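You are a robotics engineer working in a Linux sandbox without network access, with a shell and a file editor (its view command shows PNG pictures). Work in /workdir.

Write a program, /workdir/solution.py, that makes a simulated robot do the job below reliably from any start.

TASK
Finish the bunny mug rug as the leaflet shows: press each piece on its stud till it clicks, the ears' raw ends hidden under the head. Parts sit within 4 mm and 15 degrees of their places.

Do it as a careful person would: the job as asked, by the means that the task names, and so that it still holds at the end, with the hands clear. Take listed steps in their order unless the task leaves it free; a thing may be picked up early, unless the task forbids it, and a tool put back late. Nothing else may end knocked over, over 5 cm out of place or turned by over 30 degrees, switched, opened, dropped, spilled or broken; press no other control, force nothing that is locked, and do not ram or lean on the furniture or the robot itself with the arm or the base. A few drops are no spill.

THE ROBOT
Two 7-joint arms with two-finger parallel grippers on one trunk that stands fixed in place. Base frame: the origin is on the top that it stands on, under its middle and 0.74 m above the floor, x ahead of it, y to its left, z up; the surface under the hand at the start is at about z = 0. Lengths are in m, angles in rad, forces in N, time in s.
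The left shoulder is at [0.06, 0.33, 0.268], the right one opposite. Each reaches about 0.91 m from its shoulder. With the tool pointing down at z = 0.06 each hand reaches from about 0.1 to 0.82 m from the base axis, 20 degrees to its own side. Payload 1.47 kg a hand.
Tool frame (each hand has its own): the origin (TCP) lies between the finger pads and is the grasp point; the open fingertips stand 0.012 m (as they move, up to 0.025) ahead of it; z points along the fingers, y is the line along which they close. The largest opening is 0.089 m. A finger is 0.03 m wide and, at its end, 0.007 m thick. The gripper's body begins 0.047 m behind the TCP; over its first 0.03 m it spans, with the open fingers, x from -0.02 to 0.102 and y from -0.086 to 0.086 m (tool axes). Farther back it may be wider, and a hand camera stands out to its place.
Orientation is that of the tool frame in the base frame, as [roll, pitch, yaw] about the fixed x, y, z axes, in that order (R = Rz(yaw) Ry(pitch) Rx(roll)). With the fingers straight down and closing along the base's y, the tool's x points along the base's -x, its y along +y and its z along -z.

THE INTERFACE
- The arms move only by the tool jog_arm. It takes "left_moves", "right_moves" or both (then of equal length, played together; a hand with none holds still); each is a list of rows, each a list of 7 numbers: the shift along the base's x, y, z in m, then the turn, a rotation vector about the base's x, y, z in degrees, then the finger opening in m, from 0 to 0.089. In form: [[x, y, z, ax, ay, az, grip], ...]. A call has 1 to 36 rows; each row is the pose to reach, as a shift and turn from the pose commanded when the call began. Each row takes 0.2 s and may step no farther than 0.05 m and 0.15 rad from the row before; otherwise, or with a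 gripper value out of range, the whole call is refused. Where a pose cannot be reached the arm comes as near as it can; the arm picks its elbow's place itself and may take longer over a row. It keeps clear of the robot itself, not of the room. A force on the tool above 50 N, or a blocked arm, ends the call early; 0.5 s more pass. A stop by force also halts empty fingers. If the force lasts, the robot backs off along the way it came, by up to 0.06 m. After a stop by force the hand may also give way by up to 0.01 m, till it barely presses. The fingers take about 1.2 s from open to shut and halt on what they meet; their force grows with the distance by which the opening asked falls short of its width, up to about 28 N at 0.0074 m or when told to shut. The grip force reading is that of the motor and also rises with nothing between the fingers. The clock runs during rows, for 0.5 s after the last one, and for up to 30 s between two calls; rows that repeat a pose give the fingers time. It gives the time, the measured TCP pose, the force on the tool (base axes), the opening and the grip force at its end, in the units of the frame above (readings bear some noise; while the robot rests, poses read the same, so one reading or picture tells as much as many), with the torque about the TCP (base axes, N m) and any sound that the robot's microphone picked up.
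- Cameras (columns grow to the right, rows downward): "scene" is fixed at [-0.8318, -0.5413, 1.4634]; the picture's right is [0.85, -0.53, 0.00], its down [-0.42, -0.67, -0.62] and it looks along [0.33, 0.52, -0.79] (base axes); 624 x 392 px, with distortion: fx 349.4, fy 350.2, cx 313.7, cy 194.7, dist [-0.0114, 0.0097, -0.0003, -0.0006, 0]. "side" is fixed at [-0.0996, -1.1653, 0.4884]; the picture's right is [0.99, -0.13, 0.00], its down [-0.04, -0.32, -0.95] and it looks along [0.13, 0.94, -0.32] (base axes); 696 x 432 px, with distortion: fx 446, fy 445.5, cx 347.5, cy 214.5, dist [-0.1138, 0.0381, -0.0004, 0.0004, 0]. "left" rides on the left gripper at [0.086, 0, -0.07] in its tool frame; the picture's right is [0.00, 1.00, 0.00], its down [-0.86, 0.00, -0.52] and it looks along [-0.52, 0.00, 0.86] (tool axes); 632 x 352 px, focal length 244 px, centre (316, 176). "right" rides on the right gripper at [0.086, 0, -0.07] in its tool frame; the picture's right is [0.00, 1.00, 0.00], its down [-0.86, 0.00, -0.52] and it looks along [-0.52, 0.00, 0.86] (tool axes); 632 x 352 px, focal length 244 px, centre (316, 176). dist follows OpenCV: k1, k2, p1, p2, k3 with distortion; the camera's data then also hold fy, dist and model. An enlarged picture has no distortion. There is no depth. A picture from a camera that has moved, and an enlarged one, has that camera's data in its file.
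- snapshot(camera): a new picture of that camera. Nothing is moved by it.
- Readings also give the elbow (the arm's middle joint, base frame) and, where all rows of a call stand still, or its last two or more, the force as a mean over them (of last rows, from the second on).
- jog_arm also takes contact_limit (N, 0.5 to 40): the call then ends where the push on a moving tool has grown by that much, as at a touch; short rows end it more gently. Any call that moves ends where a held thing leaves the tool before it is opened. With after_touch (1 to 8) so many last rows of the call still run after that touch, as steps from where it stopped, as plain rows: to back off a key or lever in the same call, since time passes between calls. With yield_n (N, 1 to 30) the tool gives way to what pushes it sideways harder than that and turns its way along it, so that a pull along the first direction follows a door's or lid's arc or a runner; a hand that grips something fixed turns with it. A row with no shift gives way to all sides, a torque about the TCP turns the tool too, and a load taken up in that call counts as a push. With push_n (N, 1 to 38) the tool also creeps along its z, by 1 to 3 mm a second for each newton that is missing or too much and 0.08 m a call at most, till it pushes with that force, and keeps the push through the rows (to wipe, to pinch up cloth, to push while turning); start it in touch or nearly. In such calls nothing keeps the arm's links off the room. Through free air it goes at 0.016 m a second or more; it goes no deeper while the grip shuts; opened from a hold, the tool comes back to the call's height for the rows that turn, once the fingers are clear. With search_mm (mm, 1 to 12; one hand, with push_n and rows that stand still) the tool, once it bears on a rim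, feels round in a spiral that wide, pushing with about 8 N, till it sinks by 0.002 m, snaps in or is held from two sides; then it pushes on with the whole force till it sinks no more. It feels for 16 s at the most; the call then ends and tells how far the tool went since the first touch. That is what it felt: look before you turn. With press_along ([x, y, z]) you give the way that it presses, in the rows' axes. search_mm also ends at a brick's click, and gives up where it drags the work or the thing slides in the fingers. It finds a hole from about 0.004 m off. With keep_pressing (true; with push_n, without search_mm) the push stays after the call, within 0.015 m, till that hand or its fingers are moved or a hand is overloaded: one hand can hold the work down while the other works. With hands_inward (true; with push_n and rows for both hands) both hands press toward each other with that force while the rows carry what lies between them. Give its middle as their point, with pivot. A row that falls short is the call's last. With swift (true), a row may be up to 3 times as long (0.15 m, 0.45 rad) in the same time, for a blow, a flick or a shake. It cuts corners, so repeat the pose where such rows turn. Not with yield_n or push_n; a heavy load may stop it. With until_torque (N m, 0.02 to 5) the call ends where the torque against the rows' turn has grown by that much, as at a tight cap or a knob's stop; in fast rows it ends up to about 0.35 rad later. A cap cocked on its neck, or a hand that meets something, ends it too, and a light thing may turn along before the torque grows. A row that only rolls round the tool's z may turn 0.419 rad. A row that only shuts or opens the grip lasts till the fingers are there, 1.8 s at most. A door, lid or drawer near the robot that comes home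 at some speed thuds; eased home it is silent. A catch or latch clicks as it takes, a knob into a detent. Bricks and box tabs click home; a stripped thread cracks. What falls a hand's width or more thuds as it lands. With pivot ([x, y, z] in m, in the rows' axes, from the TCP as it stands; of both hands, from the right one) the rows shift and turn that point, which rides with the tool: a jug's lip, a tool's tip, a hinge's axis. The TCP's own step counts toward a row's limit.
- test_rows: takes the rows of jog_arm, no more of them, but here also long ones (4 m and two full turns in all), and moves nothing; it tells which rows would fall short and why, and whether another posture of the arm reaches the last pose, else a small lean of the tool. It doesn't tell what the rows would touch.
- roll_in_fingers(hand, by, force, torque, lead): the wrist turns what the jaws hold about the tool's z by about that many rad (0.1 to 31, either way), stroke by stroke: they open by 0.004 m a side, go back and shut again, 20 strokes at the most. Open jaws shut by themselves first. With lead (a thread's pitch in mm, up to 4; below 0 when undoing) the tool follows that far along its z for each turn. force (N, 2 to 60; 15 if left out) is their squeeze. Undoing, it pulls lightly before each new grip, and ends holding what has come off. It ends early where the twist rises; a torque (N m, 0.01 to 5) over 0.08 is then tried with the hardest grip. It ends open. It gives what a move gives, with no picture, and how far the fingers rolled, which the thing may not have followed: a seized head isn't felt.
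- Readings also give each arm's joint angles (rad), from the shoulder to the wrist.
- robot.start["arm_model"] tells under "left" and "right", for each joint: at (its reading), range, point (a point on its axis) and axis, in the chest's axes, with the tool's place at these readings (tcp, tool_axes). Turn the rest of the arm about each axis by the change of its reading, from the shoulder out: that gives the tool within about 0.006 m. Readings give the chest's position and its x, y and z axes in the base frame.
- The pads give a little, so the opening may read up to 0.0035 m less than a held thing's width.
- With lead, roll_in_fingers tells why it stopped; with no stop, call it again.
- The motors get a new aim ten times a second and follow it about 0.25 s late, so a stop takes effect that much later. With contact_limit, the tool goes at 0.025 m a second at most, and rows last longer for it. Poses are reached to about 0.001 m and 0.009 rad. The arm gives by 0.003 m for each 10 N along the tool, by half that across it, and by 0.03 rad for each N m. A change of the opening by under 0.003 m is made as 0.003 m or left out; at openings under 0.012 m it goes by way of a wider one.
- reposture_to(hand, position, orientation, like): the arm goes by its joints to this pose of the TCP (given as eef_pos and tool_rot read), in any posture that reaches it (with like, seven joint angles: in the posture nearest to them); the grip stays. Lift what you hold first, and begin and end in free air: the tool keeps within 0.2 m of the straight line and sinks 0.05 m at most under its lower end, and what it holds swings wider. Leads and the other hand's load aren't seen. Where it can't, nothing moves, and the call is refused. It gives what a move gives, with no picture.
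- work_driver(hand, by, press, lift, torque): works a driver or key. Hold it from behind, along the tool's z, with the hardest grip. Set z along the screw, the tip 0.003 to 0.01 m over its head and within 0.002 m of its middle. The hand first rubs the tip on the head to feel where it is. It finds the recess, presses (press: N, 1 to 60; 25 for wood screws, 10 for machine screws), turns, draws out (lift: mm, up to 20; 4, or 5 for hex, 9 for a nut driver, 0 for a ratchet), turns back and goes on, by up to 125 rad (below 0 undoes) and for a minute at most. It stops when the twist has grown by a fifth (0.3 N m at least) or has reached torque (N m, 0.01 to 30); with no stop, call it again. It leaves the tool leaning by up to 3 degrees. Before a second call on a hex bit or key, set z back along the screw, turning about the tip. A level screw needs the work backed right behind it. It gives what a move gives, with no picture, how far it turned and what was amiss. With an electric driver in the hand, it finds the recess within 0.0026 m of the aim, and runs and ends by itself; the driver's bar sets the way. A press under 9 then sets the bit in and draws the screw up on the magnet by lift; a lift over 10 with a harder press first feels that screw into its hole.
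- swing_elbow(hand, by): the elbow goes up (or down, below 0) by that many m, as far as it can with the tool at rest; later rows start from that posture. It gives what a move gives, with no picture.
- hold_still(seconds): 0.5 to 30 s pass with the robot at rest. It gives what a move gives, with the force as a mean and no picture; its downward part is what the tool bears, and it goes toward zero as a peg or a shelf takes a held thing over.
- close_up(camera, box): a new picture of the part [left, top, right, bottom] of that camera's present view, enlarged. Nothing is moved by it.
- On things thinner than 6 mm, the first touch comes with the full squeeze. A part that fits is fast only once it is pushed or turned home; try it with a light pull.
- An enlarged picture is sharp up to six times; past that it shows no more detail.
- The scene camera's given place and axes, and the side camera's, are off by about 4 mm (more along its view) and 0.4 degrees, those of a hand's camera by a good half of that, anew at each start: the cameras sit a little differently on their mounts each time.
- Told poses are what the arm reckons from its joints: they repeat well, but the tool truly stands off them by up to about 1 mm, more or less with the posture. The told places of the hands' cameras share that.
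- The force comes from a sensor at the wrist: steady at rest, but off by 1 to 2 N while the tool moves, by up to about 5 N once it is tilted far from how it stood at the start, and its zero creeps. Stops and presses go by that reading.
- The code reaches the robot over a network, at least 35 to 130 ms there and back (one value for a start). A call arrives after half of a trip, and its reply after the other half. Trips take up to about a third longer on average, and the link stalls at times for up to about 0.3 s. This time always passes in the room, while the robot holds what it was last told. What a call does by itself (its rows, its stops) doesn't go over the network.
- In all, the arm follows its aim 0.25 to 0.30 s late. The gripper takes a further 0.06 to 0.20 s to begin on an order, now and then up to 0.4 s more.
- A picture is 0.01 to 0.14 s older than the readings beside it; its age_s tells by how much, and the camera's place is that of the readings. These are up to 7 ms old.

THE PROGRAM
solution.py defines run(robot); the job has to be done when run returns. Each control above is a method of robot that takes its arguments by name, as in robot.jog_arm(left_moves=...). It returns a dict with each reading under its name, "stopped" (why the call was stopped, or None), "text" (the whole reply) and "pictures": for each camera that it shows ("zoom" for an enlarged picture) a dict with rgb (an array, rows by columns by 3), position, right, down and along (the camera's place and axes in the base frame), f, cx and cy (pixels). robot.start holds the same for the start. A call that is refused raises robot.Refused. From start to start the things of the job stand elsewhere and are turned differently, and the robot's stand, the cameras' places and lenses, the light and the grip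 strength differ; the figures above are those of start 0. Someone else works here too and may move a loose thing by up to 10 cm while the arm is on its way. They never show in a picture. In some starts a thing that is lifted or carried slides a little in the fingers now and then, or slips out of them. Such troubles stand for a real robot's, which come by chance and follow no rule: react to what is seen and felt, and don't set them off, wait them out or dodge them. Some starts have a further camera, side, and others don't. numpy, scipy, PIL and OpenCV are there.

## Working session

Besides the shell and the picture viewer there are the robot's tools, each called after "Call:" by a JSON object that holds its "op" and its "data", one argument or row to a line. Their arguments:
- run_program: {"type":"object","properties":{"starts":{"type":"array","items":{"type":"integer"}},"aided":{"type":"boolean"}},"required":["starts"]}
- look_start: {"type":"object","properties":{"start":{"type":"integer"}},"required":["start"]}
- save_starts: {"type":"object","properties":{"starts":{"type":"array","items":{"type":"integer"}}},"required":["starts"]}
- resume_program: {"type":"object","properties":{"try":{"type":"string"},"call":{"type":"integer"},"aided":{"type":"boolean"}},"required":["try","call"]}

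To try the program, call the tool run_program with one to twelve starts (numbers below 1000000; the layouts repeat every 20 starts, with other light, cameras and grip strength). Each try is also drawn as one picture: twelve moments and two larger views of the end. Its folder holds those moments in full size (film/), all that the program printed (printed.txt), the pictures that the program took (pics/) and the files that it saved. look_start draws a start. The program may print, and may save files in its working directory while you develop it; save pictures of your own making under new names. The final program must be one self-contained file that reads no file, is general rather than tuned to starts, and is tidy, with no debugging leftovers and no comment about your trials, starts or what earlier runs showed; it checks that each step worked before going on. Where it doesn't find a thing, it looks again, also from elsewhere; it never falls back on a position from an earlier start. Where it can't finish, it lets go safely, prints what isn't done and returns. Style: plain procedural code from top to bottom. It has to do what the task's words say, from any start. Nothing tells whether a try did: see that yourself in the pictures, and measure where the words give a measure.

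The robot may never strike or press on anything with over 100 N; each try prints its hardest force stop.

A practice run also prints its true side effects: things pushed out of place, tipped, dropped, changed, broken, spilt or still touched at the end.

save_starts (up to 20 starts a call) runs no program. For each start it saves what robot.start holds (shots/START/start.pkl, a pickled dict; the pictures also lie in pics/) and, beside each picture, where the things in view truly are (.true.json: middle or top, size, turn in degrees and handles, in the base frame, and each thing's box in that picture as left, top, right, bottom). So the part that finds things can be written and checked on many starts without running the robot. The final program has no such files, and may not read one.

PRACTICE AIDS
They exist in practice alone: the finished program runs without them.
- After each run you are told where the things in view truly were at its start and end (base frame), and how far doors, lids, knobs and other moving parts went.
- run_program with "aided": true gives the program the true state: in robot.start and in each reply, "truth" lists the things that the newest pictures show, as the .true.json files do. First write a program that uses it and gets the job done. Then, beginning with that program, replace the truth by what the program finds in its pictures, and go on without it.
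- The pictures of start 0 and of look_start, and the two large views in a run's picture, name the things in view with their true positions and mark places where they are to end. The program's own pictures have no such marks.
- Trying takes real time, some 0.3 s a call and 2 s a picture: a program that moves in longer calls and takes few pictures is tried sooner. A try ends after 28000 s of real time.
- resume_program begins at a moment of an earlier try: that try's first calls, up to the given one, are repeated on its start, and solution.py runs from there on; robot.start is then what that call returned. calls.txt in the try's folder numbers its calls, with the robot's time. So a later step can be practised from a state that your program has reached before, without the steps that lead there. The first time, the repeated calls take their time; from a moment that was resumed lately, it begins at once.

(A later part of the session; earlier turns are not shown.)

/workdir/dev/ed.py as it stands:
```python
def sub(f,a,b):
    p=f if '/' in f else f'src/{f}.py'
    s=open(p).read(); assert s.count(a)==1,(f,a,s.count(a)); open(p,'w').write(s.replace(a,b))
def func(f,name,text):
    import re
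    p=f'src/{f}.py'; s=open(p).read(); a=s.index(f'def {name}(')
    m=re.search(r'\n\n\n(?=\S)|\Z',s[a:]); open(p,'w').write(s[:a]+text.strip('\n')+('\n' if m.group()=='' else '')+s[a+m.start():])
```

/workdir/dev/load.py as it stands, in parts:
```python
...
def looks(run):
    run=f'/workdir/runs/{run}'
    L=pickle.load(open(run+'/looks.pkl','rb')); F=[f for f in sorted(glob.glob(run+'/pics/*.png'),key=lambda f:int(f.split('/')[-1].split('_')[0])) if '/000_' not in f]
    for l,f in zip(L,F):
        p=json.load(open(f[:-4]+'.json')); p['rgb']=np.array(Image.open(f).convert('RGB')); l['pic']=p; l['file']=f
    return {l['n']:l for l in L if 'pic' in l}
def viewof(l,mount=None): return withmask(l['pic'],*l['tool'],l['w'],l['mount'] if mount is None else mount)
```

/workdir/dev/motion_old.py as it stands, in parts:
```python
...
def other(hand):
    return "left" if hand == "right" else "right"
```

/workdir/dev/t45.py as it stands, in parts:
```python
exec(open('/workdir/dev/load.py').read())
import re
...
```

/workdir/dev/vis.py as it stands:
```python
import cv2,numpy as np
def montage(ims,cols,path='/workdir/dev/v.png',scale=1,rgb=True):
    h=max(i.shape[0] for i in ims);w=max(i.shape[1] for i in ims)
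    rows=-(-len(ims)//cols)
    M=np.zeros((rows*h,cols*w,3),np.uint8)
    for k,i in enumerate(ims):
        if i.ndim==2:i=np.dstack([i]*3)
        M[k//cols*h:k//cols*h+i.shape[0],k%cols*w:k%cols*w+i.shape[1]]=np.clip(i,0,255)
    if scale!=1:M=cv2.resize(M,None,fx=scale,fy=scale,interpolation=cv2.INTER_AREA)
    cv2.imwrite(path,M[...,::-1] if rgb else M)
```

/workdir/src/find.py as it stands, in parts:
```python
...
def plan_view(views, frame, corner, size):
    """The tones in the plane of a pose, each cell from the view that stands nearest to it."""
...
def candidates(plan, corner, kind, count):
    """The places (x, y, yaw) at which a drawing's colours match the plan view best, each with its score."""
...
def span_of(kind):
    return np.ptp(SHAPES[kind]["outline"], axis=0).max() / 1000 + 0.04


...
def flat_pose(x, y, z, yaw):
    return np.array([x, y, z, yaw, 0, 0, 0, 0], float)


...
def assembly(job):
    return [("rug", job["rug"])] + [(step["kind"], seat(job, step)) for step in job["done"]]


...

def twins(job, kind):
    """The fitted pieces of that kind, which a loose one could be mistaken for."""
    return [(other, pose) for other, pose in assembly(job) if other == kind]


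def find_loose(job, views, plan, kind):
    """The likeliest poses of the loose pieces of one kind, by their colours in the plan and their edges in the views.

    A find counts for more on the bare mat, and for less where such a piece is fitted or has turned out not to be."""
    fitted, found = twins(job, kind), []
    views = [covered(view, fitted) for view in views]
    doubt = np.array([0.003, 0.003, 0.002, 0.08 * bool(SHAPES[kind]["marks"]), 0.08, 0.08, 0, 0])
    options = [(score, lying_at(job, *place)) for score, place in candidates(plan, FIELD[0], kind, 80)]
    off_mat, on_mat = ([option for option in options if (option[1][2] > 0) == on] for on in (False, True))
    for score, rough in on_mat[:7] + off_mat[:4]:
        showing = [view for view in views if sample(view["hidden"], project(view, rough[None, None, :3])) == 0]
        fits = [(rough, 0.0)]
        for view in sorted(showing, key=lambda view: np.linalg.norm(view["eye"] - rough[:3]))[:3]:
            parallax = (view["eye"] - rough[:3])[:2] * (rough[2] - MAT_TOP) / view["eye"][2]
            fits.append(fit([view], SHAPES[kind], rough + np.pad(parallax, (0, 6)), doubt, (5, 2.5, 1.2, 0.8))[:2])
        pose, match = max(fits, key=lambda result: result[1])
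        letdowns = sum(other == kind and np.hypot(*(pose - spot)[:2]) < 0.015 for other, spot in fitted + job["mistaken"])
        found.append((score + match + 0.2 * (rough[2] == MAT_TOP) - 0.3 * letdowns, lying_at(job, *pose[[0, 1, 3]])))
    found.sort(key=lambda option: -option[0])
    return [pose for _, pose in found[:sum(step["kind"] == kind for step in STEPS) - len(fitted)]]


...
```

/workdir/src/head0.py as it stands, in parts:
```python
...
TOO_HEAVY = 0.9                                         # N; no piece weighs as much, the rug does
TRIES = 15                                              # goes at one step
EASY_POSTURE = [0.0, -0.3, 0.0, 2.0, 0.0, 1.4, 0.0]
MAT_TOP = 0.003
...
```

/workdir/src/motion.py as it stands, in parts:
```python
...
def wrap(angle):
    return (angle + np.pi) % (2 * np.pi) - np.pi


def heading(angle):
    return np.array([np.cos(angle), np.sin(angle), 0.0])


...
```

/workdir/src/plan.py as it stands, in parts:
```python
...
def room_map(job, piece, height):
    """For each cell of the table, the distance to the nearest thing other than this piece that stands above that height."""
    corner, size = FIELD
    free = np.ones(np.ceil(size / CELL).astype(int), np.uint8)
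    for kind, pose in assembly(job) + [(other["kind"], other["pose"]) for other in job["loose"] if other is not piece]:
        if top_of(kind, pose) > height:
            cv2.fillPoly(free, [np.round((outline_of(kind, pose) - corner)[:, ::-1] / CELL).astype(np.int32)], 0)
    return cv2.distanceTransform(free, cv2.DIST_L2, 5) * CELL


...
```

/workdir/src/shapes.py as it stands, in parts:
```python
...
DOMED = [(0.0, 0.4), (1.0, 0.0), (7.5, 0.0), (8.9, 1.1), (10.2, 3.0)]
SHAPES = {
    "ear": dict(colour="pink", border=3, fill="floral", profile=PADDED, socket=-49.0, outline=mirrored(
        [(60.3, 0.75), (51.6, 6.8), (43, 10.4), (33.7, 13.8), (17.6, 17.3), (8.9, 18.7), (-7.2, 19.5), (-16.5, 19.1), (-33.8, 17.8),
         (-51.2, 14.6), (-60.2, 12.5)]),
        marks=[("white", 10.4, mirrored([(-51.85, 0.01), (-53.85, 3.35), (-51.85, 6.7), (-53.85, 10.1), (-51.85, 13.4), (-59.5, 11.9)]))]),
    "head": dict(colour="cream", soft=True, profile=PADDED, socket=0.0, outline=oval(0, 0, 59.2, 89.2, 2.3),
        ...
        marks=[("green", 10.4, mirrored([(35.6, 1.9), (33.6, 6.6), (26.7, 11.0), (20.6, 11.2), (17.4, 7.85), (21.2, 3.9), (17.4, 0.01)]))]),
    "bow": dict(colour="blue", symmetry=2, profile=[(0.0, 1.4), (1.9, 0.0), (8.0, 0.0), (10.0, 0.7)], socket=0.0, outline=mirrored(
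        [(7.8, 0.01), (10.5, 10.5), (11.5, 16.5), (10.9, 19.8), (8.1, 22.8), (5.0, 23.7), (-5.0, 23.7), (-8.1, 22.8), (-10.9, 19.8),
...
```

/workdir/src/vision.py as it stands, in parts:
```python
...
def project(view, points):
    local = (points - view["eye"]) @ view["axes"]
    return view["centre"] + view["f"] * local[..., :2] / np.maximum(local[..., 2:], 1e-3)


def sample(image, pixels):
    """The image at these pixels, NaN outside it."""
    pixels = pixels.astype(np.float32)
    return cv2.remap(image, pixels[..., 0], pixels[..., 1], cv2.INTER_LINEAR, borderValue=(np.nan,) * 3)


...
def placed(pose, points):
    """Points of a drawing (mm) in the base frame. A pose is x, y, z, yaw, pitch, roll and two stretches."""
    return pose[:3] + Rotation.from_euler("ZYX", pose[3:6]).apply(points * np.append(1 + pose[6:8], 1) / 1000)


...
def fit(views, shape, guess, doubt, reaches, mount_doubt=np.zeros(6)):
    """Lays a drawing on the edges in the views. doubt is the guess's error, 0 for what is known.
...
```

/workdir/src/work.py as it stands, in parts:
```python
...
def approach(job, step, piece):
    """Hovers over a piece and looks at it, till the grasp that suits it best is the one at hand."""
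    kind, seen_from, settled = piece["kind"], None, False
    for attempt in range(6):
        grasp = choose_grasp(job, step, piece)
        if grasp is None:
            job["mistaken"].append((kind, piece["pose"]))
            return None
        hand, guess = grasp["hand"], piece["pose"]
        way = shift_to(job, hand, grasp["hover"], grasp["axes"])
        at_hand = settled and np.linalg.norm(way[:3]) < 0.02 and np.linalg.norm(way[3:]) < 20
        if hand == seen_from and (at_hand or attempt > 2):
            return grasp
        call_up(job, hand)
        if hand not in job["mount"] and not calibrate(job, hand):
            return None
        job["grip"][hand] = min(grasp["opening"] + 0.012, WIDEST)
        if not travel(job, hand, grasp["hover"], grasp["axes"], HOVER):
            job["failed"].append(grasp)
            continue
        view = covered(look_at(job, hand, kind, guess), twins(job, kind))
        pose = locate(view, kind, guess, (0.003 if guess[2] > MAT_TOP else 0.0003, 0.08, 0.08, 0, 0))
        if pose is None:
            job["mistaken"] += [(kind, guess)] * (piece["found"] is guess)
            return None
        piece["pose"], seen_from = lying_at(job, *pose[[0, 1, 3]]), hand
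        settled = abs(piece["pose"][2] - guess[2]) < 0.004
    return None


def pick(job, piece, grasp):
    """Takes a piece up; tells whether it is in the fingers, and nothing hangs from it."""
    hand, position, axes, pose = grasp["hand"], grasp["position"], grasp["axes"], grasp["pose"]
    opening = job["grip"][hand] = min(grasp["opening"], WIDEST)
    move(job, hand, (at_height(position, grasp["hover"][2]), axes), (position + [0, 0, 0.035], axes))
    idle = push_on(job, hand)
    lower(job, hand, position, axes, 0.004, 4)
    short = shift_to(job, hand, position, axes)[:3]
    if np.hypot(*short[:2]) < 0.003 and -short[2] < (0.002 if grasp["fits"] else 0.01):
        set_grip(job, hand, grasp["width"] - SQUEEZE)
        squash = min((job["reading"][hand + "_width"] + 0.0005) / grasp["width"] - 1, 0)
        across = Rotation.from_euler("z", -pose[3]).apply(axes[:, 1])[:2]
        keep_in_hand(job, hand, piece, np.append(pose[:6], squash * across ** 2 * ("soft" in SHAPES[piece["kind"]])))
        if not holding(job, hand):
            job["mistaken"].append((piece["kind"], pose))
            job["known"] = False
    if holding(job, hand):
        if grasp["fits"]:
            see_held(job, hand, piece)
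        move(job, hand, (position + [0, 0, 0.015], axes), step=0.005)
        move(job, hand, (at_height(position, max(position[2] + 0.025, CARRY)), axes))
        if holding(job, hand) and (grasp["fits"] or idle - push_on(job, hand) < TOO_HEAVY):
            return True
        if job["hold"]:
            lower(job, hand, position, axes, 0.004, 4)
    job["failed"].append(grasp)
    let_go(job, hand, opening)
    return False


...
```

View /workdir/dev/v.png

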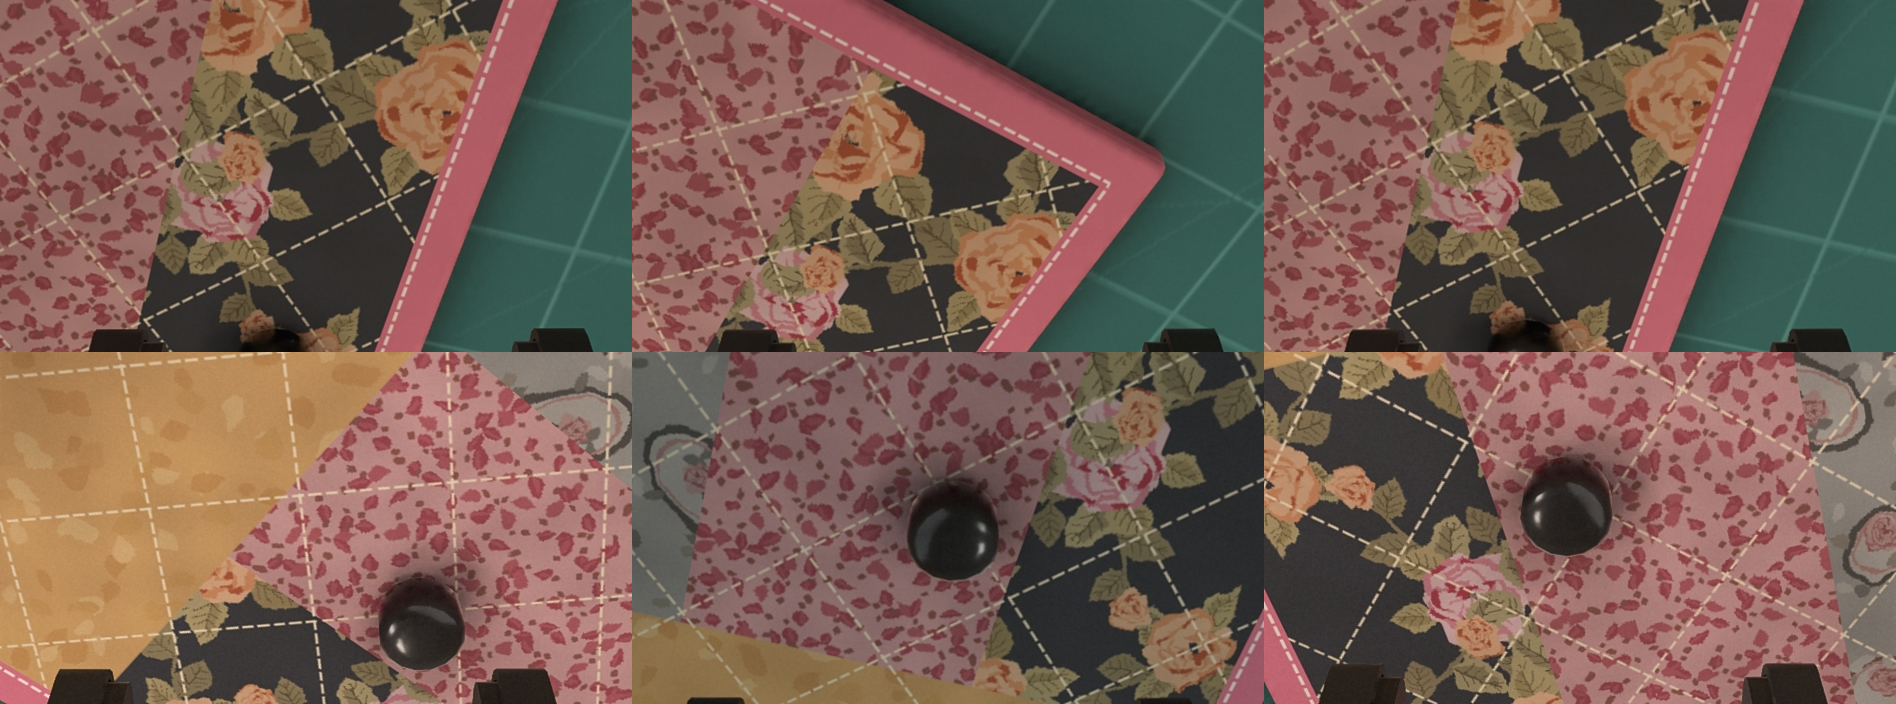

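```bash
cd /workdir && cat > dev/t46.py <<'EOF'
exec(open('/workdir/dev/load.py').read())
def best_fit(view, kind, guess, doubt):
    shape = SHAPES[kind]
    doubt = np.array([0.003, 0.003, doubt[0], 0.06 * bool(shape["marks"]), *doubt[1:]])
    fits = [fit([view], shape, guess, doubt, np.geomspace(reach, 0.6, count)) for reach, count in ((1.5, 3), (3, 4), (6, 5))]
    return max(fits, key=lambda result: result[1])[:2]
for run in sys.argv[1:]:
  for n,l in looks(run).items():
    if not l.get('coarse') or l['kind'] not in('eye','nose') or l['guess'][2]<0.005: continue
    kind,guess=l['kind'],l['guess']; view=viewof(l)
    corner = np.full(2, -span_of(kind) / 2 - 0.01)
    T=[np.array(t['centre'][:2]) for t in l['truth'] or [] if t['name'].endswith(kind)]
    out=[]
    for score,(x,y,yaw) in candidates(plan_view([view], guess + 0.01 * np.eye(8)[2], corner, -2 * corner), corner, kind, 8):
        if score<0.25: continue
        rough = np.array([*placed(guess, 1000 * np.array([x, y, 0])), guess[3], *guess[4:]])
        p,m=best_fit(view,kind,rough,l['doubt'])
        face = np.vstack([SHAPES[kind]["outline"] * share for share in (0.25, 0.4, 0.55, 0.65, 0.72)])
        face = placed(p, np.pad(face, ((0, 0), (0, 1)), constant_values=DOMED[-1][0]))
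        b=sample(view["tones"], project(view, face)[None])[..., 2]
        d=min([np.hypot(*(t-p[:2])) for t in T]+[1])
        out.append(f"{'*' if d<0.006 else ' '}s{score*100:.0f} m{m*100:.0f} g{np.std(b)/0.003:.0f} d{np.hypot(*(p-guess)[:2])*1000:.0f}")
    print(run[-7:],n,kind,' |'.join(out))
EOF
time python3 dev/t46.py 029_start2 029_start9 029_start5 029_start14 2>&1 | cut -c1-200
```

```text
_start2 587 eye *s65 m48 g31 d29 | s46 m50 g28 d16 | s42 m34 g11 d14 | s40 m44 g23 d21 | s30 m17 g34 d30 | s29 m15 g34 d42 | s29 m43 gnan d29 | s29 m39 g10 d34
_start2 612 eye  s50 m34 g18 d31 | s39 m25 g35 d31 | s30 m0 gnan d31 | s29 m0 gnan d30 | s26 m3 gnan d37 | s25 m12 gnan d40
_start2 650 eye  s49 m45 g2 d3 | s42 m42 g6 d25 | s29 m21 g40 d16 | s28 m0 gnan d35 | s27 m36 gnan d35 | s25 m0 gnan d34
_start2 691 eye  s45 m33 g23 d19 | s43 m30 g13 d17 | s41 m19 g1 d18 |*s38 m77 g22 d1 | s36 m39 g22 d29 | s33 m45 g31 d21 | s28 m19 gnan d41 | s26 m0 gnan d33
_start2 729 eye  s55 m32 g25 d9 | s46 m27 g37 d17 | s43 m27 g31 d24 | s41 m30 g19 d23 | s33 m43 g22 d15 | s30 m25 gnan d38 | s28 m24 g31 d14
_start2 833 eye  s50 m35 g20 d3 | s49 m35 g23 d18 | s45 m31 g1 d29 | s34 m38 g30 d19 | s27 m38 g35 d31 | s25 m5 gnan d36
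_start2 877 eye  s47 m41 g21 d23 | s44 m27 g13 d26 | s41 m36 g29 d6 | s35 m26 g29 d11 | s31 m18 gnan d38 | s28 m33 g39 d24
_start2 881 eye  s49 m48 g21 d1 | s41 m31 g26 d24 | s32 m36 g34 d14 | s32 m30 gnan d38 | s30 m35 g34 d28
_start2 923 eye  s43 m37 g23 d1 | s38 m39 g19 d18 | s38 m44 g11 d32 |*s36 m64 g21 d28 | s32 m9 gnan d35 | s32 m25 g32 d14 | s32 m46 g22 d14 | s26 m45 gnan d33
_start2 1035 eye  s41 m51 gnan d27 | s41 m36 g19 d18 | s39 m43 g25 d4 | s37 m48 g17 d32 | s32 m26 g32 d8 | s31 m39 g31 d14 | s25 m4 gnan d39 | s25 m37 gnan d36
_start2 1039 eye  s51 m43 g5 d2 | s39 m41 g11 d24 | s29 m28 g38 d14 | s28 m0 gnan d35 | s27 m31 g31 d26
_start2 1078 eye  s47 m45 g21 d26 | s43 m22 g1 d18 | s39 m27 g24 d12 | s35 m20 g38 d9 | s31 m38 g32 d15 | s31 m27 gnan d37 | s29 m44 gnan d33 | s27 m30 g38 d27
_start2 1081 eye  s47 m47 g21 d1 | s37 m34 g29 d24 | s32 m0 gnan d40 | s31 m40 g35 d14 | s31 m27 g38 d32 | s26 m0 gnan d33 | s25 m17 g31 d17
_start2 1123 eye  s42 m36 g17 d16 | s39 m43 g11 d3 | s38 m46 g17 d33 | s37 m54 gnan d28 | s31 m34 g27 d10 | s30 m25 g21 d12 | s25 m16 gnan d41
_start2 1166 eye  s47 m43 g21 d23 | s42 m26 g1 d20 | s40 m37 g29 d5 | s31 m18 gnan d38 | s30 m17 g33 d10 | s30 m34 g35 d24 | s27 m34 g38 d24
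_start2 1170 eye  s48 m39 g25 d3 | s40 m43 g15 d26 | s32 m36 g31 d29 | s29 m37 g38 d14 | s29 m9 gnan d40 | s26 m26 gnan d44 | s25 m18 g17 d23
_start2 1212 eye  s44 m51 g7 d27 | s42 m34 g10 d20 | s39 m46 g15 d5 | s38 m35 g24 d35 | s34 m30 g36 d11 | s32 m17 gnan d36 | s28 m24 g33 d27
_start2 1216 eye  s49 m47 g16 d1 | s41 m42 g17 d25 | s30 m26 g38 d14 | s29 m0 gnan d37 | s26 m17 gnan d37
_start2 1257 eye  s49 m43 g21 d24 | s43 m28 g1 d19 | s41 m36 g29 d3 | s32 m43 g14 d25 | s29 m18 gnan d40 | s27 m35 g22 d14 | s26 m30 g36 d26 | s25 m0 gnan d33
_start2 1260 eye  s47 m50 g22 d4 | s41 m45 g15 d25 | s30 m11 g30 d41 | s30 m34 g30 d29 | s29 m26 g40 d17 | s27 m0 gnan d39 | s26 m18 g29 d21
_start2 1303 eye  s47 m61 g13 d27 | s42 m36 g9 d20 | s40 m42 g28 d8 | s38 m45 g26 d32 | s33 m37 g34 d6 | s33 m42 g29 d13 | s31 m20 gnan d37 | s27 m34 g36 d29
_start2 1306 eye  s52 m38 g17 d2 | s42 m41 g16 d27 | s30 m25 g21 d19 | s29 m0 gnan d39 | s26 m38 g34 d28 | s26 m27 gnan d36
_start2 1348 eye  s49 m34 g22 d5 | s48 m33 g24 d20 | s43 m41 g2 d29 | s35 m33 g21 d30 |*s34 m77 g23 d15 | s32 m2 gnan d34 | s28 m6 gnan d40 | s28 m3 gnan d30
_start2 1385 eye  s46 m51 g12 d28 | s45 m34 g10 d19 | s41 m47 g15 d5 | s36 m37 g25 d34 | s31 m17 gnan d36 | s31 m30 g36 d11 | s28 m24 g33 d28 | s27 m24 g38 d19
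_start2 1388 eye  s50 m47 g22 d1 | s40 m43 g15 d29 | s32 m25 g42 d14 | s30 m3 gnan d42 | s26 m22 g29 d20
_start2 1431 eye  s47 m41 g21 d23 | s42 m26 g1 d20 | s39 m40 g29 d5 | s31 m18 gnan d39 | s30 m35 g35 d24 | s30 m18 g34 d15 | s28 m34 g38 d24
_start2 1435 eye  s48 m45 g20 d1 | s35 m44 g29 d23 | s32 m0 gnan d39 | s30 m32 g38 d16 | s29 m34 g30 d35 | s25 m21 g30 d17
_start2 1477 eye  s46 m58 g11 d27 | s43 m36 g9 d20 | s39 m44 g15 d5 | s36 m35 g25 d34 | s32 m20 gnan d36 | s31 m37 g34 d5 | s27 m34 g38 d17 | s26 m28 g26 d30
_start2 1481 eye  s50 m34 g19 d1 | s39 m46 g17 d26 | s32 m18 g38 d17 | s30 m0 gnan d39 | s26 m19 gnan d36 | s25 m33 g33 d31
_start9 479 nose *s53 m81 g12 d33 | s26 m21 g21 d39 | s25 m0 gnan d33 | s25 m0 gnan d33
_start9 483 nose *s67 m83 g8 d1 | s32 m14 gnan d32 | s32 m12 gnan d32 | s30 m19 g17 d38 | s26 m5 gnan d43
_start9 517 nose  s25 m11 gnan d42 | s25 m0 gnan d32
_start9 630 eye 
_start9 667 eye  s52 m49 g3 d2 | s43 m46 g6 d24 | s29 m23 g39 d20 | s27 m39 gnan d32 | s26 m0 gnan d34
_start9 710 eye  s46 m32 g9 d5 | s44 m29 g2 d24 | s38 m37 g24 d28 | s36 m38 g28 d7 | s29 m28 gnan d31
_start9 746 eye *s44 m66 g25 d3 | s25 m16 gnan d33 | s25 m17 gnan d33
_start9 778 eye  s27 m33 g36 d24 | s27 m0 gnan d35
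_start9 813 eye *s41 m76 g27 d2
_start9 895 eye  s49 m44 g21 d27 |*s41 m71 g27 d28 | s29 m25 g36 d36
_start9 899 eye  s49 m36 g3 d1 | s45 m38 g2 d25 | s43 m35 g23 d22 |*s36 m69 g24 d29 | s34 m39 g29 d14 | s29 m46 gnan d36 | s25 m16 gnan d37
_start9 942 eye  s49 m37 g21 d26 |*s43 m80 g26 d2 | s34 m40 g26 d17 | s34 m43 g31 d36 | s28 m46 g18 d35
_start9 945 eye  s48 m41 g24 d24 | s46 m39 g15 d2 |*s44 m82 g30 d25 | s44 m34 g2 d31 | s39 m44 g27 d14 | s27 m18 g7 d32 | s26 m29 g32 d24
_start9 949 eye  s50 m37 g22 d24 | s48 m44 g25 d1 | s42 m51 g34 d22 | s32 m56 gnan d34 | s28 m9 gnan d38
_start9 990 eye  s47 m37 g8 d28 |*s42 m68 g25 d1 | s35 m41 g27 d33 | s30 m41 g30 d18 | s30 m35 g35 d33 | s28 m43 g2 d37
_start9 994 eye  s48 m42 g10 d1 | s45 m44 g2 d28 |*s42 m71 g21 d28 | s42 m32 g24 d26 | s38 m32 g28 d10 | s27 m0 gnan d34 | s25 m10 gnan d31
_start9 1037 eye  s44 m41 g19 d27 |*s40 m78 g25 d2 | s34 m38 g25 d18 | s33 m46 g30 d37 | s26 m46 g18 d35
_start9 1041 eye  s50 m39 g19 d2 | s48 m35 g27 d22 | s45 m35 g2 d30 |*s41 m92 g29 d25 | s35 m41 g31 d14 | s30 m6 gnan d36 | s29 m51 g21 d19 | s29 m47 g35 d30
_start9 1084 eye  s48 m41 g8 d30 |*s42 m70 g25 d2 | s35 m26 g32 d32 | s32 m36 g30 d32 | s29 m43 g31 d20 | s27 m34 g36 d33
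_start9 1088 eye  s50 m30 g3 d2 | s46 m31 g2 d28 | s44 m35 g24 d25 |*s41 m71 g26 d28 | s39 m37 g30 d11 | s28 m0 gnan d33 | s26 m36 g31 d22
_start9 1124 eye  s47 m46 g2 d28 |*s41 m79 g26 d2 | s36 m45 g27 d19 | s33 m48 g27 d38 | s28 m46 g19 d35
_start9 1127 eye  s47 m41 g19 d5 | s47 m40 g33 d20 | s43 m41 g2 d27 | s38 m43 g31 d13 |*s34 m96 gnan d26 | s30 m42 g35 d28 | s29 m51 g19 d16 | s28 m19 gnan d35
_start9 1168 eye  s51 m39 g8 d29 |*s41 m72 g25 d1 | s36 m32 g27 d33 | s34 m40 g33 d19 | s30 m35 g35 d32 | s29 m39 g35 d32
_start9 1172 eye  s49 m34 g9 d1 | s46 m32 g2 d27 | s43 m34 g23 d25 |*s42 m74 g25 d28 | s38 m41 g17 d9 | s29 m0 gnan d33
_start9 1210 eye  s44 m43 g6 d22 |*s41 m79 g26 d2 | s34 m42 g32 d35 | s28 m42 g31 d19
_start9 1213 eye  s50 m37 g16 d7 | s45 m34 g6 d27 | s44 m48 g33 d25 |*s41 m88 g27 d20 | s36 m54 g5 d33 | s34 m37 g31 d9 | s26 m24 gnan d40
_start9 1254 eye  s49 m42 g8 d29 |*s40 m69 g25 d1 | s37 m41 g30 d33 | s33 m42 g31 d18 | s29 m37 g36 d33 | s28 m28 g19 d35
_start9 1258 eye  s47 m36 g9 d1 | s45 m24 g2 d27 |*s42 m72 g25 d28 | s39 m40 g23 d25 | s33 m37 g32 d12 | s28 m0 gnan d34
_start9 1300 eye  s48 m47 g2 d28 |*s40 m79 g26 d2 | s34 m47 g26 d20 | s33 m41 g32 d37 | s27 m46 g18 d36
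_start9 1303 eye  s48 m38 g2 d6 | s48 m49 g29 d23 | s43 m38 g3 d22 | s40 m43 g31 d13 |*s37 m99 gnan d26 | s33 m47 g8 d32 | s26 m29 gnan d34
_start5 618 nose  s30 m0 gnan d35 | s28 m8 gnan d39 | s26 m26 gnan d42 | s26 m31 gnan d31 | s25 m2 gnan d33
_start5 656 nose *s56 m90 g5 d2 | s33 m36 g17 d21 | s27 m38 g17 d25 | s26 m46 gnan d29 | s25 m6 gnan d41
_start5 686 nose *s84 m100 g8 d2 | s28 m2 gnan d35 | s28 m3 gnan d38 | s27 m0 gnan d31 | s25 m10 gnan d45
_start5 756 eye *s47 m82 g25 d4 | s44 m34 g1 d23 | s42 m33 g1 d30 | s36 m32 g22 d24 | s26 m44 gnan d34
_start5 789 eye  s31 m3 gnan d34 | s31 m19 gnan d37 | s26 m3 gnan d31 | s25 m2 gnan d35
_start5 825 eye *s69 m77 g24 d3 | s47 m52 g1 d24 | s41 m45 g28 d14 | s27 m4 g13 d39 | s26 m7 gnan d39
_start5 905 eye  s49 m40 g2 d14 | s42 m30 g16 d25 | s40 m43 g22 d18 | s32 m26 g38 d20 | s29 m10 gnan d41 | s29 m25 g36 d20 | s26 m0 gnan d42
_start5 990 eye  s45 m46 g35 d36 | s30 m2 gnan d38 | s28 m11 gnan d31 | s26 m5 gnan d43
_start5 993 eye  s46 m38 g15 d8 | s44 m38 g25 d21 | s41 m39 g2 d31 | s34 m30 g27 d22 | s26 m4 gnan d41
_start5 1034 eye *s44 m82 g26 d1 | s44 m31 g5 d28 | s37 m42 gnan d26 | s36 m40 g28 d16 | s36 m33 gnan d29
start14 472 nose *s70 m74 g2 d8 | s28 m6 gnan d41 | s28 m36 g16 d17 | s26 m0 gnan d35
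start14 528 nose  s49 m19 g24 d26 | s45 m20 g9 d30 | s30 m15 gnan d33 | s27 m23 gnan d35 | s26 m0 gnan d41 | s25 m0 gnan d33
start14 565 nose *s75 m87 g9 d1 | s52 m19 g9 d25 | s45 m19 g8 d22 | s28 m0 g37 d43 | s27 m6 gnan d34 | s27 m4 gnan d34 | s26 m0 gnan d43
start14 631 eye  s27 m48 g28 d15 | s27 m4 gnan d40 | s25 m16 gnan d33 | s25 m23 gnan d35
start14 634 eye  s30 m43 g32 d9 | s29 m12 g71 d40 | s29 m0 gnan d37 | s26 m43 g27 d22 | s25 m38 g23 d35
start14 677 eye *s65 m76 g26 d2
start14 711 eye *s81 m91 g23 d2 | s33 m31 g33 d21 | s28 m0 gnan d33
start14 898 eye  s60 m21 g45 d25 | s33 m33 g33 d22 | s32 m40 g33 d35 | s28 m19 gnan d41
start14 902 eye  s80 m69 g25 d3 | s34 m39 g28 d25 | s27 m0 gnan d33
start14 906 eye *s76 m91 g32 d5 | s26 m16 gnan d40 | s25 m23 gnan d37
start14 947 eye *s61 m47 g29 d2 | s28 m5 gnan d36 | s27 m16 gnan d39
start14 1000 eye *s70 m79 g33 d9 | s27 m32 gnan d34 | s26 m26 gnan d35 | s25 m4 gnan d34 | s25 m0 gnan d39
real	0m41.629s
user	0m40.866s
sys	0m0.332s
```

```bash
cd /workdir && cat > /tmp/e1.py <<'EOF'
exec(open('dev/ed.py').read())
func('find','confirm','''
def best_fit(view, kind, guess, doubt):
    """The pose of a thing within a few mm of the guess, and its match. doubt is for z, pitch, roll and stretches."""
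    shape = SHAPES[kind]
    doubt = np.array([0.003, 0.003, doubt[0], 0.06 * bool(shape["marks"]), *doubt[1:]])
    fits = [fit([view], shape, guess, doubt, np.geomspace(reach, 0.6, count)) for reach, count in ((1.5, 3), (3, 4), (6, 5))]
    for aside in np.arange(6) * np.pi / 3:
        if kind == "rug" and max(match for _, match, _ in fits) < 0.75:
            fits.append(fit([view], shape, guess + 0.009 * np.pad(heading(aside), (0, 5)), doubt, np.geomspace(6, 0.6, 5)))
    return max(fits, key=lambda result: result[1])[:2]


def confirm(view, kind, guess, doubt):
    """The pose of a thing that is seen near the guess, or None."""
    pose, match = best_fit(view, kind, guess, doubt)
    return pose if match > FAIR_MATCH else None
''')
func('find','locate','''
def count_near(things, kind, pose):
    return sum(other == kind and np.hypot(*(pose - spot)[:2]) < 0.015 for other, spot in things)


def locate(view, kind, guess, unlikely):
    """Searches for a loose piece round the guess, minding the unlikely places; gives its pose, or None."""
    corner = np.full(2, -span_of(kind) / 2 - 0.01)
    plan = plan_view([view], guess + 0.01 * np.eye(8)[2], corner, -2 * corner)
    symmetry, options = SHAPES[kind].get("symmetry", 1), []
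    for score, (x, y, yaw) in candidates(plan, corner, kind, 6):
        if score > 0.25:
            turned = guess[3] + wrap(yaw * symmetry) / symmetry
            rough = flat_pose(*placed(guess, 1000 * np.array([x, y, 0])), turned)
            pose, match = best_fit(view, kind, rough, (0.003 if guess[2] > MAT_TOP else 0.0003, 0.08, 0.08, 0, 0))
            if match > FAIR_MATCH and score + match > 0.8:
                options.append((score + match - 0.3 * count_near(unlikely, kind, pose), pose))
    return max(options, key=lambda option: option[0])[1] if options else None
''')
sub('find','''        letdowns = sum(other == kind and np.hypot(*(pose - spot)[:2]) < 0.015 for other, spot in fitted + job["mistaken"])
''','''        letdowns = count_near(fitted + job["mistaken"], kind, pose)
''')
sub('find','''def twins(job, kind):''','''def loose_besides(job, piece):
    return [(other["kind"], other["pose"]) for other in job["loose"] if other is not piece]


def twins(job, kind):''')
sub('plan','''assembly(job) + [(other["kind"], other["pose"]) for other in job["loose"] if other is not piece]:''','''assembly(job) + loose_besides(job, piece):''')
sub('work','''        pose = locate(view, kind, guess, (0.003 if guess[2] > MAT_TOP else 0.0003, 0.08, 0.08, 0, 0))
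''','''        pose = locate(view, kind, guess, job["mistaken"] + loose_besides(job, piece))
''')
sub('work','''            job["mistaken"].append((piece["kind"], pose))
''','''            job["mistaken"] += [(piece["kind"], pose), (piece["kind"], piece["found"])]
''')
sub('head0','''TRIES = 15 ''','''FAIR_MATCH = 0.35                                       # the share of its edges by which a thing counts as seen
TRIES = 15 ''')
EOF
python3 /tmp/e1.py
cat > dev/t47.py <<'EOF'
exec(open('/workdir/dev/load.py').read())
import os
from multiprocessing import Pool
def one(run):
  R=[]
  for n,l in looks(run).items():
    if not l.get('coarse'): continue
    kind,guess=l['kind'],l['guess']; view=viewof(l)
    corner = np.full(2, -span_of(kind) / 2 - 0.01)
    T=[(np.array(t['centre'][:2]),t['tilt']) for t in l['truth'] or [] if t['name'].endswith(kind)]
    out=[]; symmetry=SHAPES[kind].get("symmetry", 1)
    for score,(x,y,yaw) in candidates(plan_view([view], guess + 0.01 * np.eye(8)[2], corner, -2 * corner), corner, kind, 6):
        if score<0.25: continue
        rough = flat_pose(*placed(guess, 1000 * np.array([x, y, 0])), guess[3] + wrap(yaw * symmetry) / symmetry)
        p,m=best_fit(view,kind,rough,l['doubt'])
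        d,t=min([(np.hypot(*(t-p[:2])),tl) for t,tl in T]+[(1,0)])
        out.append((score,m,d,t,np.hypot(*(p-guess)[:2])))
    R.append((run,n,kind,guess[2],out,min([np.hypot(*(t-guess[:2])) for t,_ in T]+[1])))
  return R
runs=[r for r in sorted(os.listdir('/workdir/runs')) if r[:3] in('023','024','025','026','027','028','029')]
with Pool(2) as P: R=sum(P.map(one,runs,1),[])
pickle.dump(R,open('/tmp/t47.pkl','wb'))
EOF
time OMP_NUM_THREADS=1 python3 dev/t47.py
```

```text
real	4m27.253s
user	8m37.499s
sys	0m2.016s
```

```bash
cd /workdir && cat > /tmp/a.py <<'EOF'
import pickle,numpy as np
R=pickle.load(open('/tmp/t47.pkl','rb')); print(len(R))
from collections import Counter
for thr in(0,0.7,0.8,0.9,1.0):
  C=Counter()
  for run,n,kind,z,out,near in R:
    old=out[0] if out and out[0][1]>0.35 else None
    o=[x for x in out if x[1]>0.35 and x[0]+x[1]>thr]; new=max(o,key=lambda x:x[0]+x[1]) if o else None
    f=lambda x:'none' if x is None else 'true' if x[2]<0.008 else 'false'
    C[f(old),f(new)]+=1
    if thr==0.8 and (f(new)=='false' and kind!='eye' or f(old)=='true'!=f(new) or (f(new)=='true' and new[0]+new[1]<1.05)): print(run,n,kind,round(z*1000),f(old),f(new),np.round(new or old,3),round(near,3))
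  print(thr,dict(C))
EOF
python3 /tmp/a.py
```

```text
948
0 {('true', 'true'): 798, ('none', 'none'): 50, ('false', 'false'): 63, ('none', 'false'): 11, ('none', 'true'): 7, ('false', 'true'): 19}
0.7 {('true', 'true'): 798, ('none', 'none'): 52, ('false', 'false'): 63, ('none', 'false'): 9, ('none', 'true'): 7, ('false', 'true'): 19}
024_start13 304 head 3 true true [5.34e-01 3.97e-01 5.00e-03 1.70e+01 3.00e-03] 0.002
024_start15 113 ear 3 true true [0.451 0.544 0.001 0.    0.092] 0.092
025_start16 689 eye 9 true true [5.8e-01 4.5e-01 3.0e-03 9.0e+01 2.0e-03] 0.001
025_start16 703 eye 9 true true [5.35e-01 4.59e-01 1.00e-03 9.00e+01 5.00e-03] 0.005
025_start18 722 eye 9 true true [4.78e-01 5.70e-01 1.00e-03 9.00e+01 3.00e-03] 0.004
025_start18 732 eye 9 true true [4.71e-01 5.06e-01 2.00e-03 9.00e+01 2.00e-03] 0.002
025_start18 746 eye 9 true true [5.40e-01 4.68e-01 1.00e-03 9.00e+01 2.00e-03] 0.001
025_start18 802 eye 9 true true [5.19e-01 4.89e-01 1.00e-03 9.00e+01 1.00e-03] 0.002
025_start18 1312 paw 30 false false [0.596 0.561 0.016 0.    0.03 ] 0.045
028_start15 181 nose 3 false false [0.918 0.897 1.    0.    0.   ] 1
029_start2 923 eye 9 false true [0.358 0.637 0.002 0.    0.028] 0.027
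029_start2 1855 carrot 9 true true [0.482 0.566 0.003 0.    0.067] 0.065
029_start5 427 head 10 true true [5.60e-01 4.33e-01 7.00e-03 1.20e+01 3.00e-03] 0.009
029_start9 93 ear 9 true true [3.84e-01 6.12e-01 7.00e-03 1.10e+01 6.20e-02] 0.069
029_start9 899 eye 9 false true [0.357 0.689 0.001 0.    0.029] 0.028
029_start9 1722 bow 9 false false [0.643 0.563 0.017 0.    0.018] 0.001
0.8 {('true', 'true'): 798, ('none', 'none'): 57, ('false', 'false'): 60, ('none', 'false'): 5, ('false', 'none'): 3, ('none', 'true'): 6, ('false', 'true'): 19}
0.9 {('true', 'true'): 798, ('none', 'none'): 62, ('false', 'false'): 47, ('false', 'none'): 16, ('none', 'true'): 6, ('false', 'true'): 19}
1.0 {('true', 'true'): 792, ('none', 'none'): 62, ('true', 'none'): 6, ('false', 'false'): 17, ('false', 'none'): 47, ('none', 'true'): 6, ('false', 'true'): 18}
```

```bash
cd /workdir && sed -i 's/score + match > 0.8:/score + match > 0.85:/' src/find.py && ./lg 029_start5 420 530 | head -50; ./lg 029_start5 940 990
```

```text
421 pick True F[0.2 0.2 -0.2] w50.8 g5.2
424 DROP head [361. 67. 49. 1.] rug [389. 6.] T(359,76,z12,y6,t12)
424 -> False t 795.7
424 STEP head
427 locate head [-2.6 2.2 9.7 5.3 -5.4 -7.7] @ [361 67 10 1] s0.56 m 43 T(359,76,z12,y6,t12)
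431 locate head [2.2 6.6 12.1 -1.1 -4.5 -11.1] @ [359 69 10 6] s0.69 m 66 T(359,76,z12,y6,t12)
431 grasp left SHIFT r0.388 wrist-15 lean-0.26 W59.2
434 lower left [-0.7 -0.2 4.7] F[-0.8 -0.9 1.6] w80.4 g0.1
437 pick True F[0. -0.4 0.] w51.6 g9.2
442 lower left [0.3 0.1 1.1] F[-0.5 -0.7 1.2] w52.0 g9.4
444 put down [228.8 74.2 3. 5.4] tip 0.0
444 -> False t 830.4
444 STEP head
448 locate head [1. 0.3 0.6 13.2 -0.2 0.1] @ [229 74 3 5] s0.84 m 88 T(228,75,z3,y19,t0)
448 grasp left fits r0.307 wrist-15 lean-0.00 W59.2
450 lower left [0.1 -0.1 0.6] F[0.2 -0.1 0.5] w69.2 g0.0
452 see head [1.2 0.9 0. -0.1 0.5 -0.5] @ [230 74 3 19] m 78 T(229,75,z3,y18,t0)
454 pick True F[0.1 -0.1 0.2] w50.8 g5.1
457 DROP head [322. 73. 49. 13.] rug [389. 6.] T(253,75,z3,y16,t0)
457 -> False t 848.0
457 STEP head
461 locate head [-63.8 1.9 -5. 4. -0.6 -0.8] @ [320 72 10 13] s0.59 m 81 T(253,75,z3,y16,t0)
465 locate head [-1.3 0.6 0.4 -0.7 0.2 -0.] @ [257 74 3 17] s0.81 m 80 T(253,75,z3,y16,t0)
465 grasp left SHIFT r0.315 wrist9 lean-0.26 W59.2
468 lower left [0.1 -0.5 0.6] F[-0.9 0.1 3.] w81.2 g0.8
470 ! stopped in row 3 (left hand): the force on the tool passed its limit at 50 N (the readings are from after the stop); the commanded pose is now the measured one []
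471 ! stopped in row 3 (left hand): the held thing left the tool; the commanded pose is now the measured one []
473 pick False F[0.1 -0.4 0.4] w80.8 g0.0
473 -> False t 870.3
473 STEP head
481 locate head [5.3 5.1 0.3 0.7 0.2 -0.2] @ [253 77 3 16] s0.79 m 82 T(257,83,z3,y16,t0)
481 grasp right SHIFT r0.459 wrist-109 lean-0.26 W59.2
483 lower left [0.1 0.1 0.7] F[1. -0.1 0.1] w80.8 g0.1
486 ! stopped in row 3 (right hand): the held thing left the tool; the commanded pose is now the measured one []
488 pick False F[1.2 -1.2 -1.] w80.8 g0.1
488 -> False t 900.9
488 STEP head
492 locate head [5.5 8.5 0.7 -0.5 -0.5 -0.4] @ [252 77 3 17] s0.82 m 91 T(257,86,z3,y16,t0)
492 grasp right SHIFT r0.462 wrist71 lean0.35 W59.2
494 lower left [-0.3 0.3 0.9] F[0.8 -1. 1.5] w80.8 g0.3
496 ! stopped in row 3 (right hand): the force on the tool passed its limit at 50 N (the readings are from after the stop); the commanded pose is now the measured one []
497 ! stopped in row 3 (right hand): the held thing left the tool; the commanded pose is now the measured one []
499 pick False F[1.4 -1.3 -0.9] w80.8 g0.2
499 -> False t 922.5
499 STEP head
507 locate head [8.1 9.8 0.6 0.5 1. -0.3] @ [254 83 3 16] s0.79 m 85 T(260,93,z3,y17,t0)
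507 grasp left SHIFT r0.305 wrist-9 lean-0.26 W59.2
510 lower left [0.3 0.3 1.4] F[-0.2 -0.5 1.1] w73.6 g0.2
513 pick True F[0.2 -0.6 -0.1] w51.6 g7.0
518 lower left [0.6 -0.2 5.4] F[0. -0.4 0.4] w51.6 g7.3
946 SURVEY True rug [404.3 17.8 3. 9.1] mat [197.9 -362.7] [569.6 402.7] bow(515,294) carrot(205,-284) eye(366,-160) paw(254,155) paw(240,-81)
946 STEP right eye
949 locate eye [0.1 2.1 -0. 0. -0.2 0.7] @ [366 -160 3 0] s0.89 m 64 T(364,-159,z3,y-93,t180)
949 grasp left fits r0.582 wrist-32 lean-0.00 W13.4
950 see eye [0. -0.1 -0. 0.] @ [366 -158 3 0] m 64 T(364,-159,z3,y-93,t180)
950 dome [0. 0. -10.] [365.8 -158.] T(364,-159,z3,y-93,t180)
954 lower left [0.6 -0.8 0.2] F[0. -0.1 0.3] w23.6 g0.1
957 pick True F[0.4 0. 0.1] w14.0 g27.0
960 ! stopped in row 14 (left hand): the arm was blocked (hand on something outside); the commanded pose is now the measured one []
961 lower left [0.1 0.4 25.1] F[-0.3 1. -0.2] w14.0 g27.0
964 put down [363.1 -182.6 3. 59.6] tip 1.3
964 -> False t 1699.8
964 STEP right eye
968 ! reposture_to [] [-0.347, -0.646, 0.258, 2.382, 0.157, 1.389, -0.164]
970 locate eye [-19.3 17.5 0. 0. 0.4 -0.8] @ [363 -183 3 60] s0.72 m 70 T(342,-165,z3,y-38,t0)
974 locate eye [0.1 0.1 0. 0. 0. -1.] @ [344 -165 3 60] s0.82 m 66 T(342,-165,z3,y-38,t0)
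974 grasp left fits r0.577 wrist29 lean-0.00 W13.4
975 see eye [-0.1 0. 0. 0.] @ [344 -165 3 60] m 64 T(342,-165,z3,y-38,t0)
978 dome [0. 0. 10.] [343.8 -165.] T(342,-165,z3,y-38,t0)
980 lower left [-0.4 0.4 -0.3] F[0. -0.5 0.] w22.8 g0.1
982 see eye [0.5 1.2 0. 0. 0. -0.] @ [344 -165 3 60] m 60 T(343,-164,z3,y-38,t0)
984 pick True F[0.1 0. -0.1] w14.0 g25.6
987 DROP eye [367. -5. 47. 24.] rug [404. 18.] T(358,-75,z10,y-62,t0)
987 -> False t 1732.1
987 STEP right eye
990 locate eye [-17.5 -31.5 0.4 0. -0.5 0.1] @ [368 -6 9 24] s0.45 m 45 T(358,-75,z10,y-62,t0)
```

```bash
cd /workdir && for r in 028_start12 028_start15 029_start2 029_start5 029_start9 029_start14; do echo == $r; grep -E "dome|tip 1|FORCE" -B0 runs/$r/log.txt | sed 's/  */ /g' | grep -A1 -B1 "tip 1" | grep -v "^--" | cut -c1-90; done
```

```text
== 028_start12
140 put down [ 530.6 -426.7 3. 89.8] tip 1.3
163 put down [ 532.6 -426.5 3. 3.1] tip 1.1
183 put down [ 531.5 -426.4 3. 89.8] tip 1.3
206 put down [ 531.8 -426.4 3. -1.3] tip 1.1
267 put down [ 457.2 -292.5 3. -50.4] tip 1.3
293 put down [ 456.9 -291.9 3. 98.4] tip 1.1
360 put down [ 426.1 -321.9 3. 35.6] tip 1.3
381 put down [ 472.2 -277.1 3. 51.3] tip 1.1
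400 put down [ 471.7 -276.8 3. 30. ] tip 1.3
422 put down [ 472.2 -262. 3. -21. ] tip 1.1
== 028_start15
134 put down [ 347.1 -232.5 3. -94.5] tip 1.3
159 put down [ 346.7 -231.9 3. 22.4] tip 1.1
178 put down [ 347.8 -232.4 3. 35.5] tip 1.3
197 put down [ 347. -232.2 3. 34. ] tip 1.3
218 put down [ 331.4 -231.8 3. -8.9] tip 1.1
294 put down [ 482. -247.2 3. -60. ] tip 1.3
315 put down [ 467.2 -246.6 3. -22.6] tip 1.1
334 put down [ 481.8 -247.2 3. -34.5] tip 1.3
355 put down [ 481.9 -246.7 3. -20.4] tip 1.1
429 put down [ 467.1 -277.2 3. -51.4] tip 1.3
452 put down [ 451.3 -277.4 3. -21.2] tip 1.1
471 put down [ 467.2 -277.2 3. -34.4] tip 1.3
492 put down [ 452.2 -276.5 3. -21.7] tip 1.1
== 029_start2
== 029_start5
964 put down [ 363.1 -182.6 3. 59.6] tip 1.3
== 029_start9
574 put down [244.1 -39.6 3. 91.5] tip 1.1
== 029_start14
506 put down [239.7 10.7 3. 29.4] tip 1.3
782 put down [ 257.3 -273.9 3. -95. ] tip 1.1
804 put down [ 257.7 -274.3 3. -3.6] tip 1.1
822 put down [ 257.2 -277.9 3. -0.2] tip 1.3
843 put down [ 257.3 -259.2 3. 12.8] tip 1.1
871 put down [ 257.5 -258.8 3. -67.9] tip 1.1
981 put down [242. 38.3 3. 96.8] tip 1.1
```

```bash
cd /workdir && for r in 028_start12 028_start15 029_start5 029_start9 029_start14; do echo == $r; grep -E " dome| tip 1|FORCE|lower left" runs/$r/log.txt | sed 's/  */ /g' | python3 -c "
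import sys,re
L=sys.stdin.read().splitlines(); last=None;out=''
for i,l in enumerate(L):
    if ' dome' in l: out+=' t'+re.search(r',t(\d+)',l).group(1) if ',t' in l else ' t?'
    if 'FORCE' in l: out+='(F)'
    if 'tip 1' in l: out+=' >'+l.split()[-1]+'/'+re.search(r'\[([^\]]*)\]',L[i-1]).group(1).split()[2]+'>'
print(out)"; done
```

```text
== 028_start12
 t0(F) >1.3/19.7> t90(F) >1.1/0.5> t180 >1.3/19.> t90 >1.1/0.1> t0 t0(F) >1.3/8.1> t90 >1.1/1.3> t0 t0(F) >1.3/10.3> t90(F) >1.1/0.1> t? >1.3/9.> t90 >1.1/2.> t0
== 028_start15
 t0(F) >1.3/9.6> t90(F) >1.1/0.1> t180 >1.3/9.9> t? >1.3/8.5> t90 >1.1/0.4> t0 t0(F) >1.3/9.9> t90 >1.1/0.3> t180 >1.3/8.9> t90 >1.1/0.4> t0 t0(F) >1.3/6.7> t90(F) >1.1/-0.1> t180 >1.3/6.1> t90 >1.1/-0.> t0
== 029_start5
 t0 t0 t0 t0 t0 t180 >1.3/25.1> t0 t0
== 029_start9
 t0 t90 >1.1/0.1> t0 t0 t0 t0
== 029_start14
 t180 >1.3/6.6> t0 t0 t0 t0 t0 >1.1/-0.2> t90 >1.1/0.3> t180 >1.3/22.1> t90 >1.1/0.3> t0 >1.1/-0.5> t90 t90 >1.1/2.2> t0 t0
```

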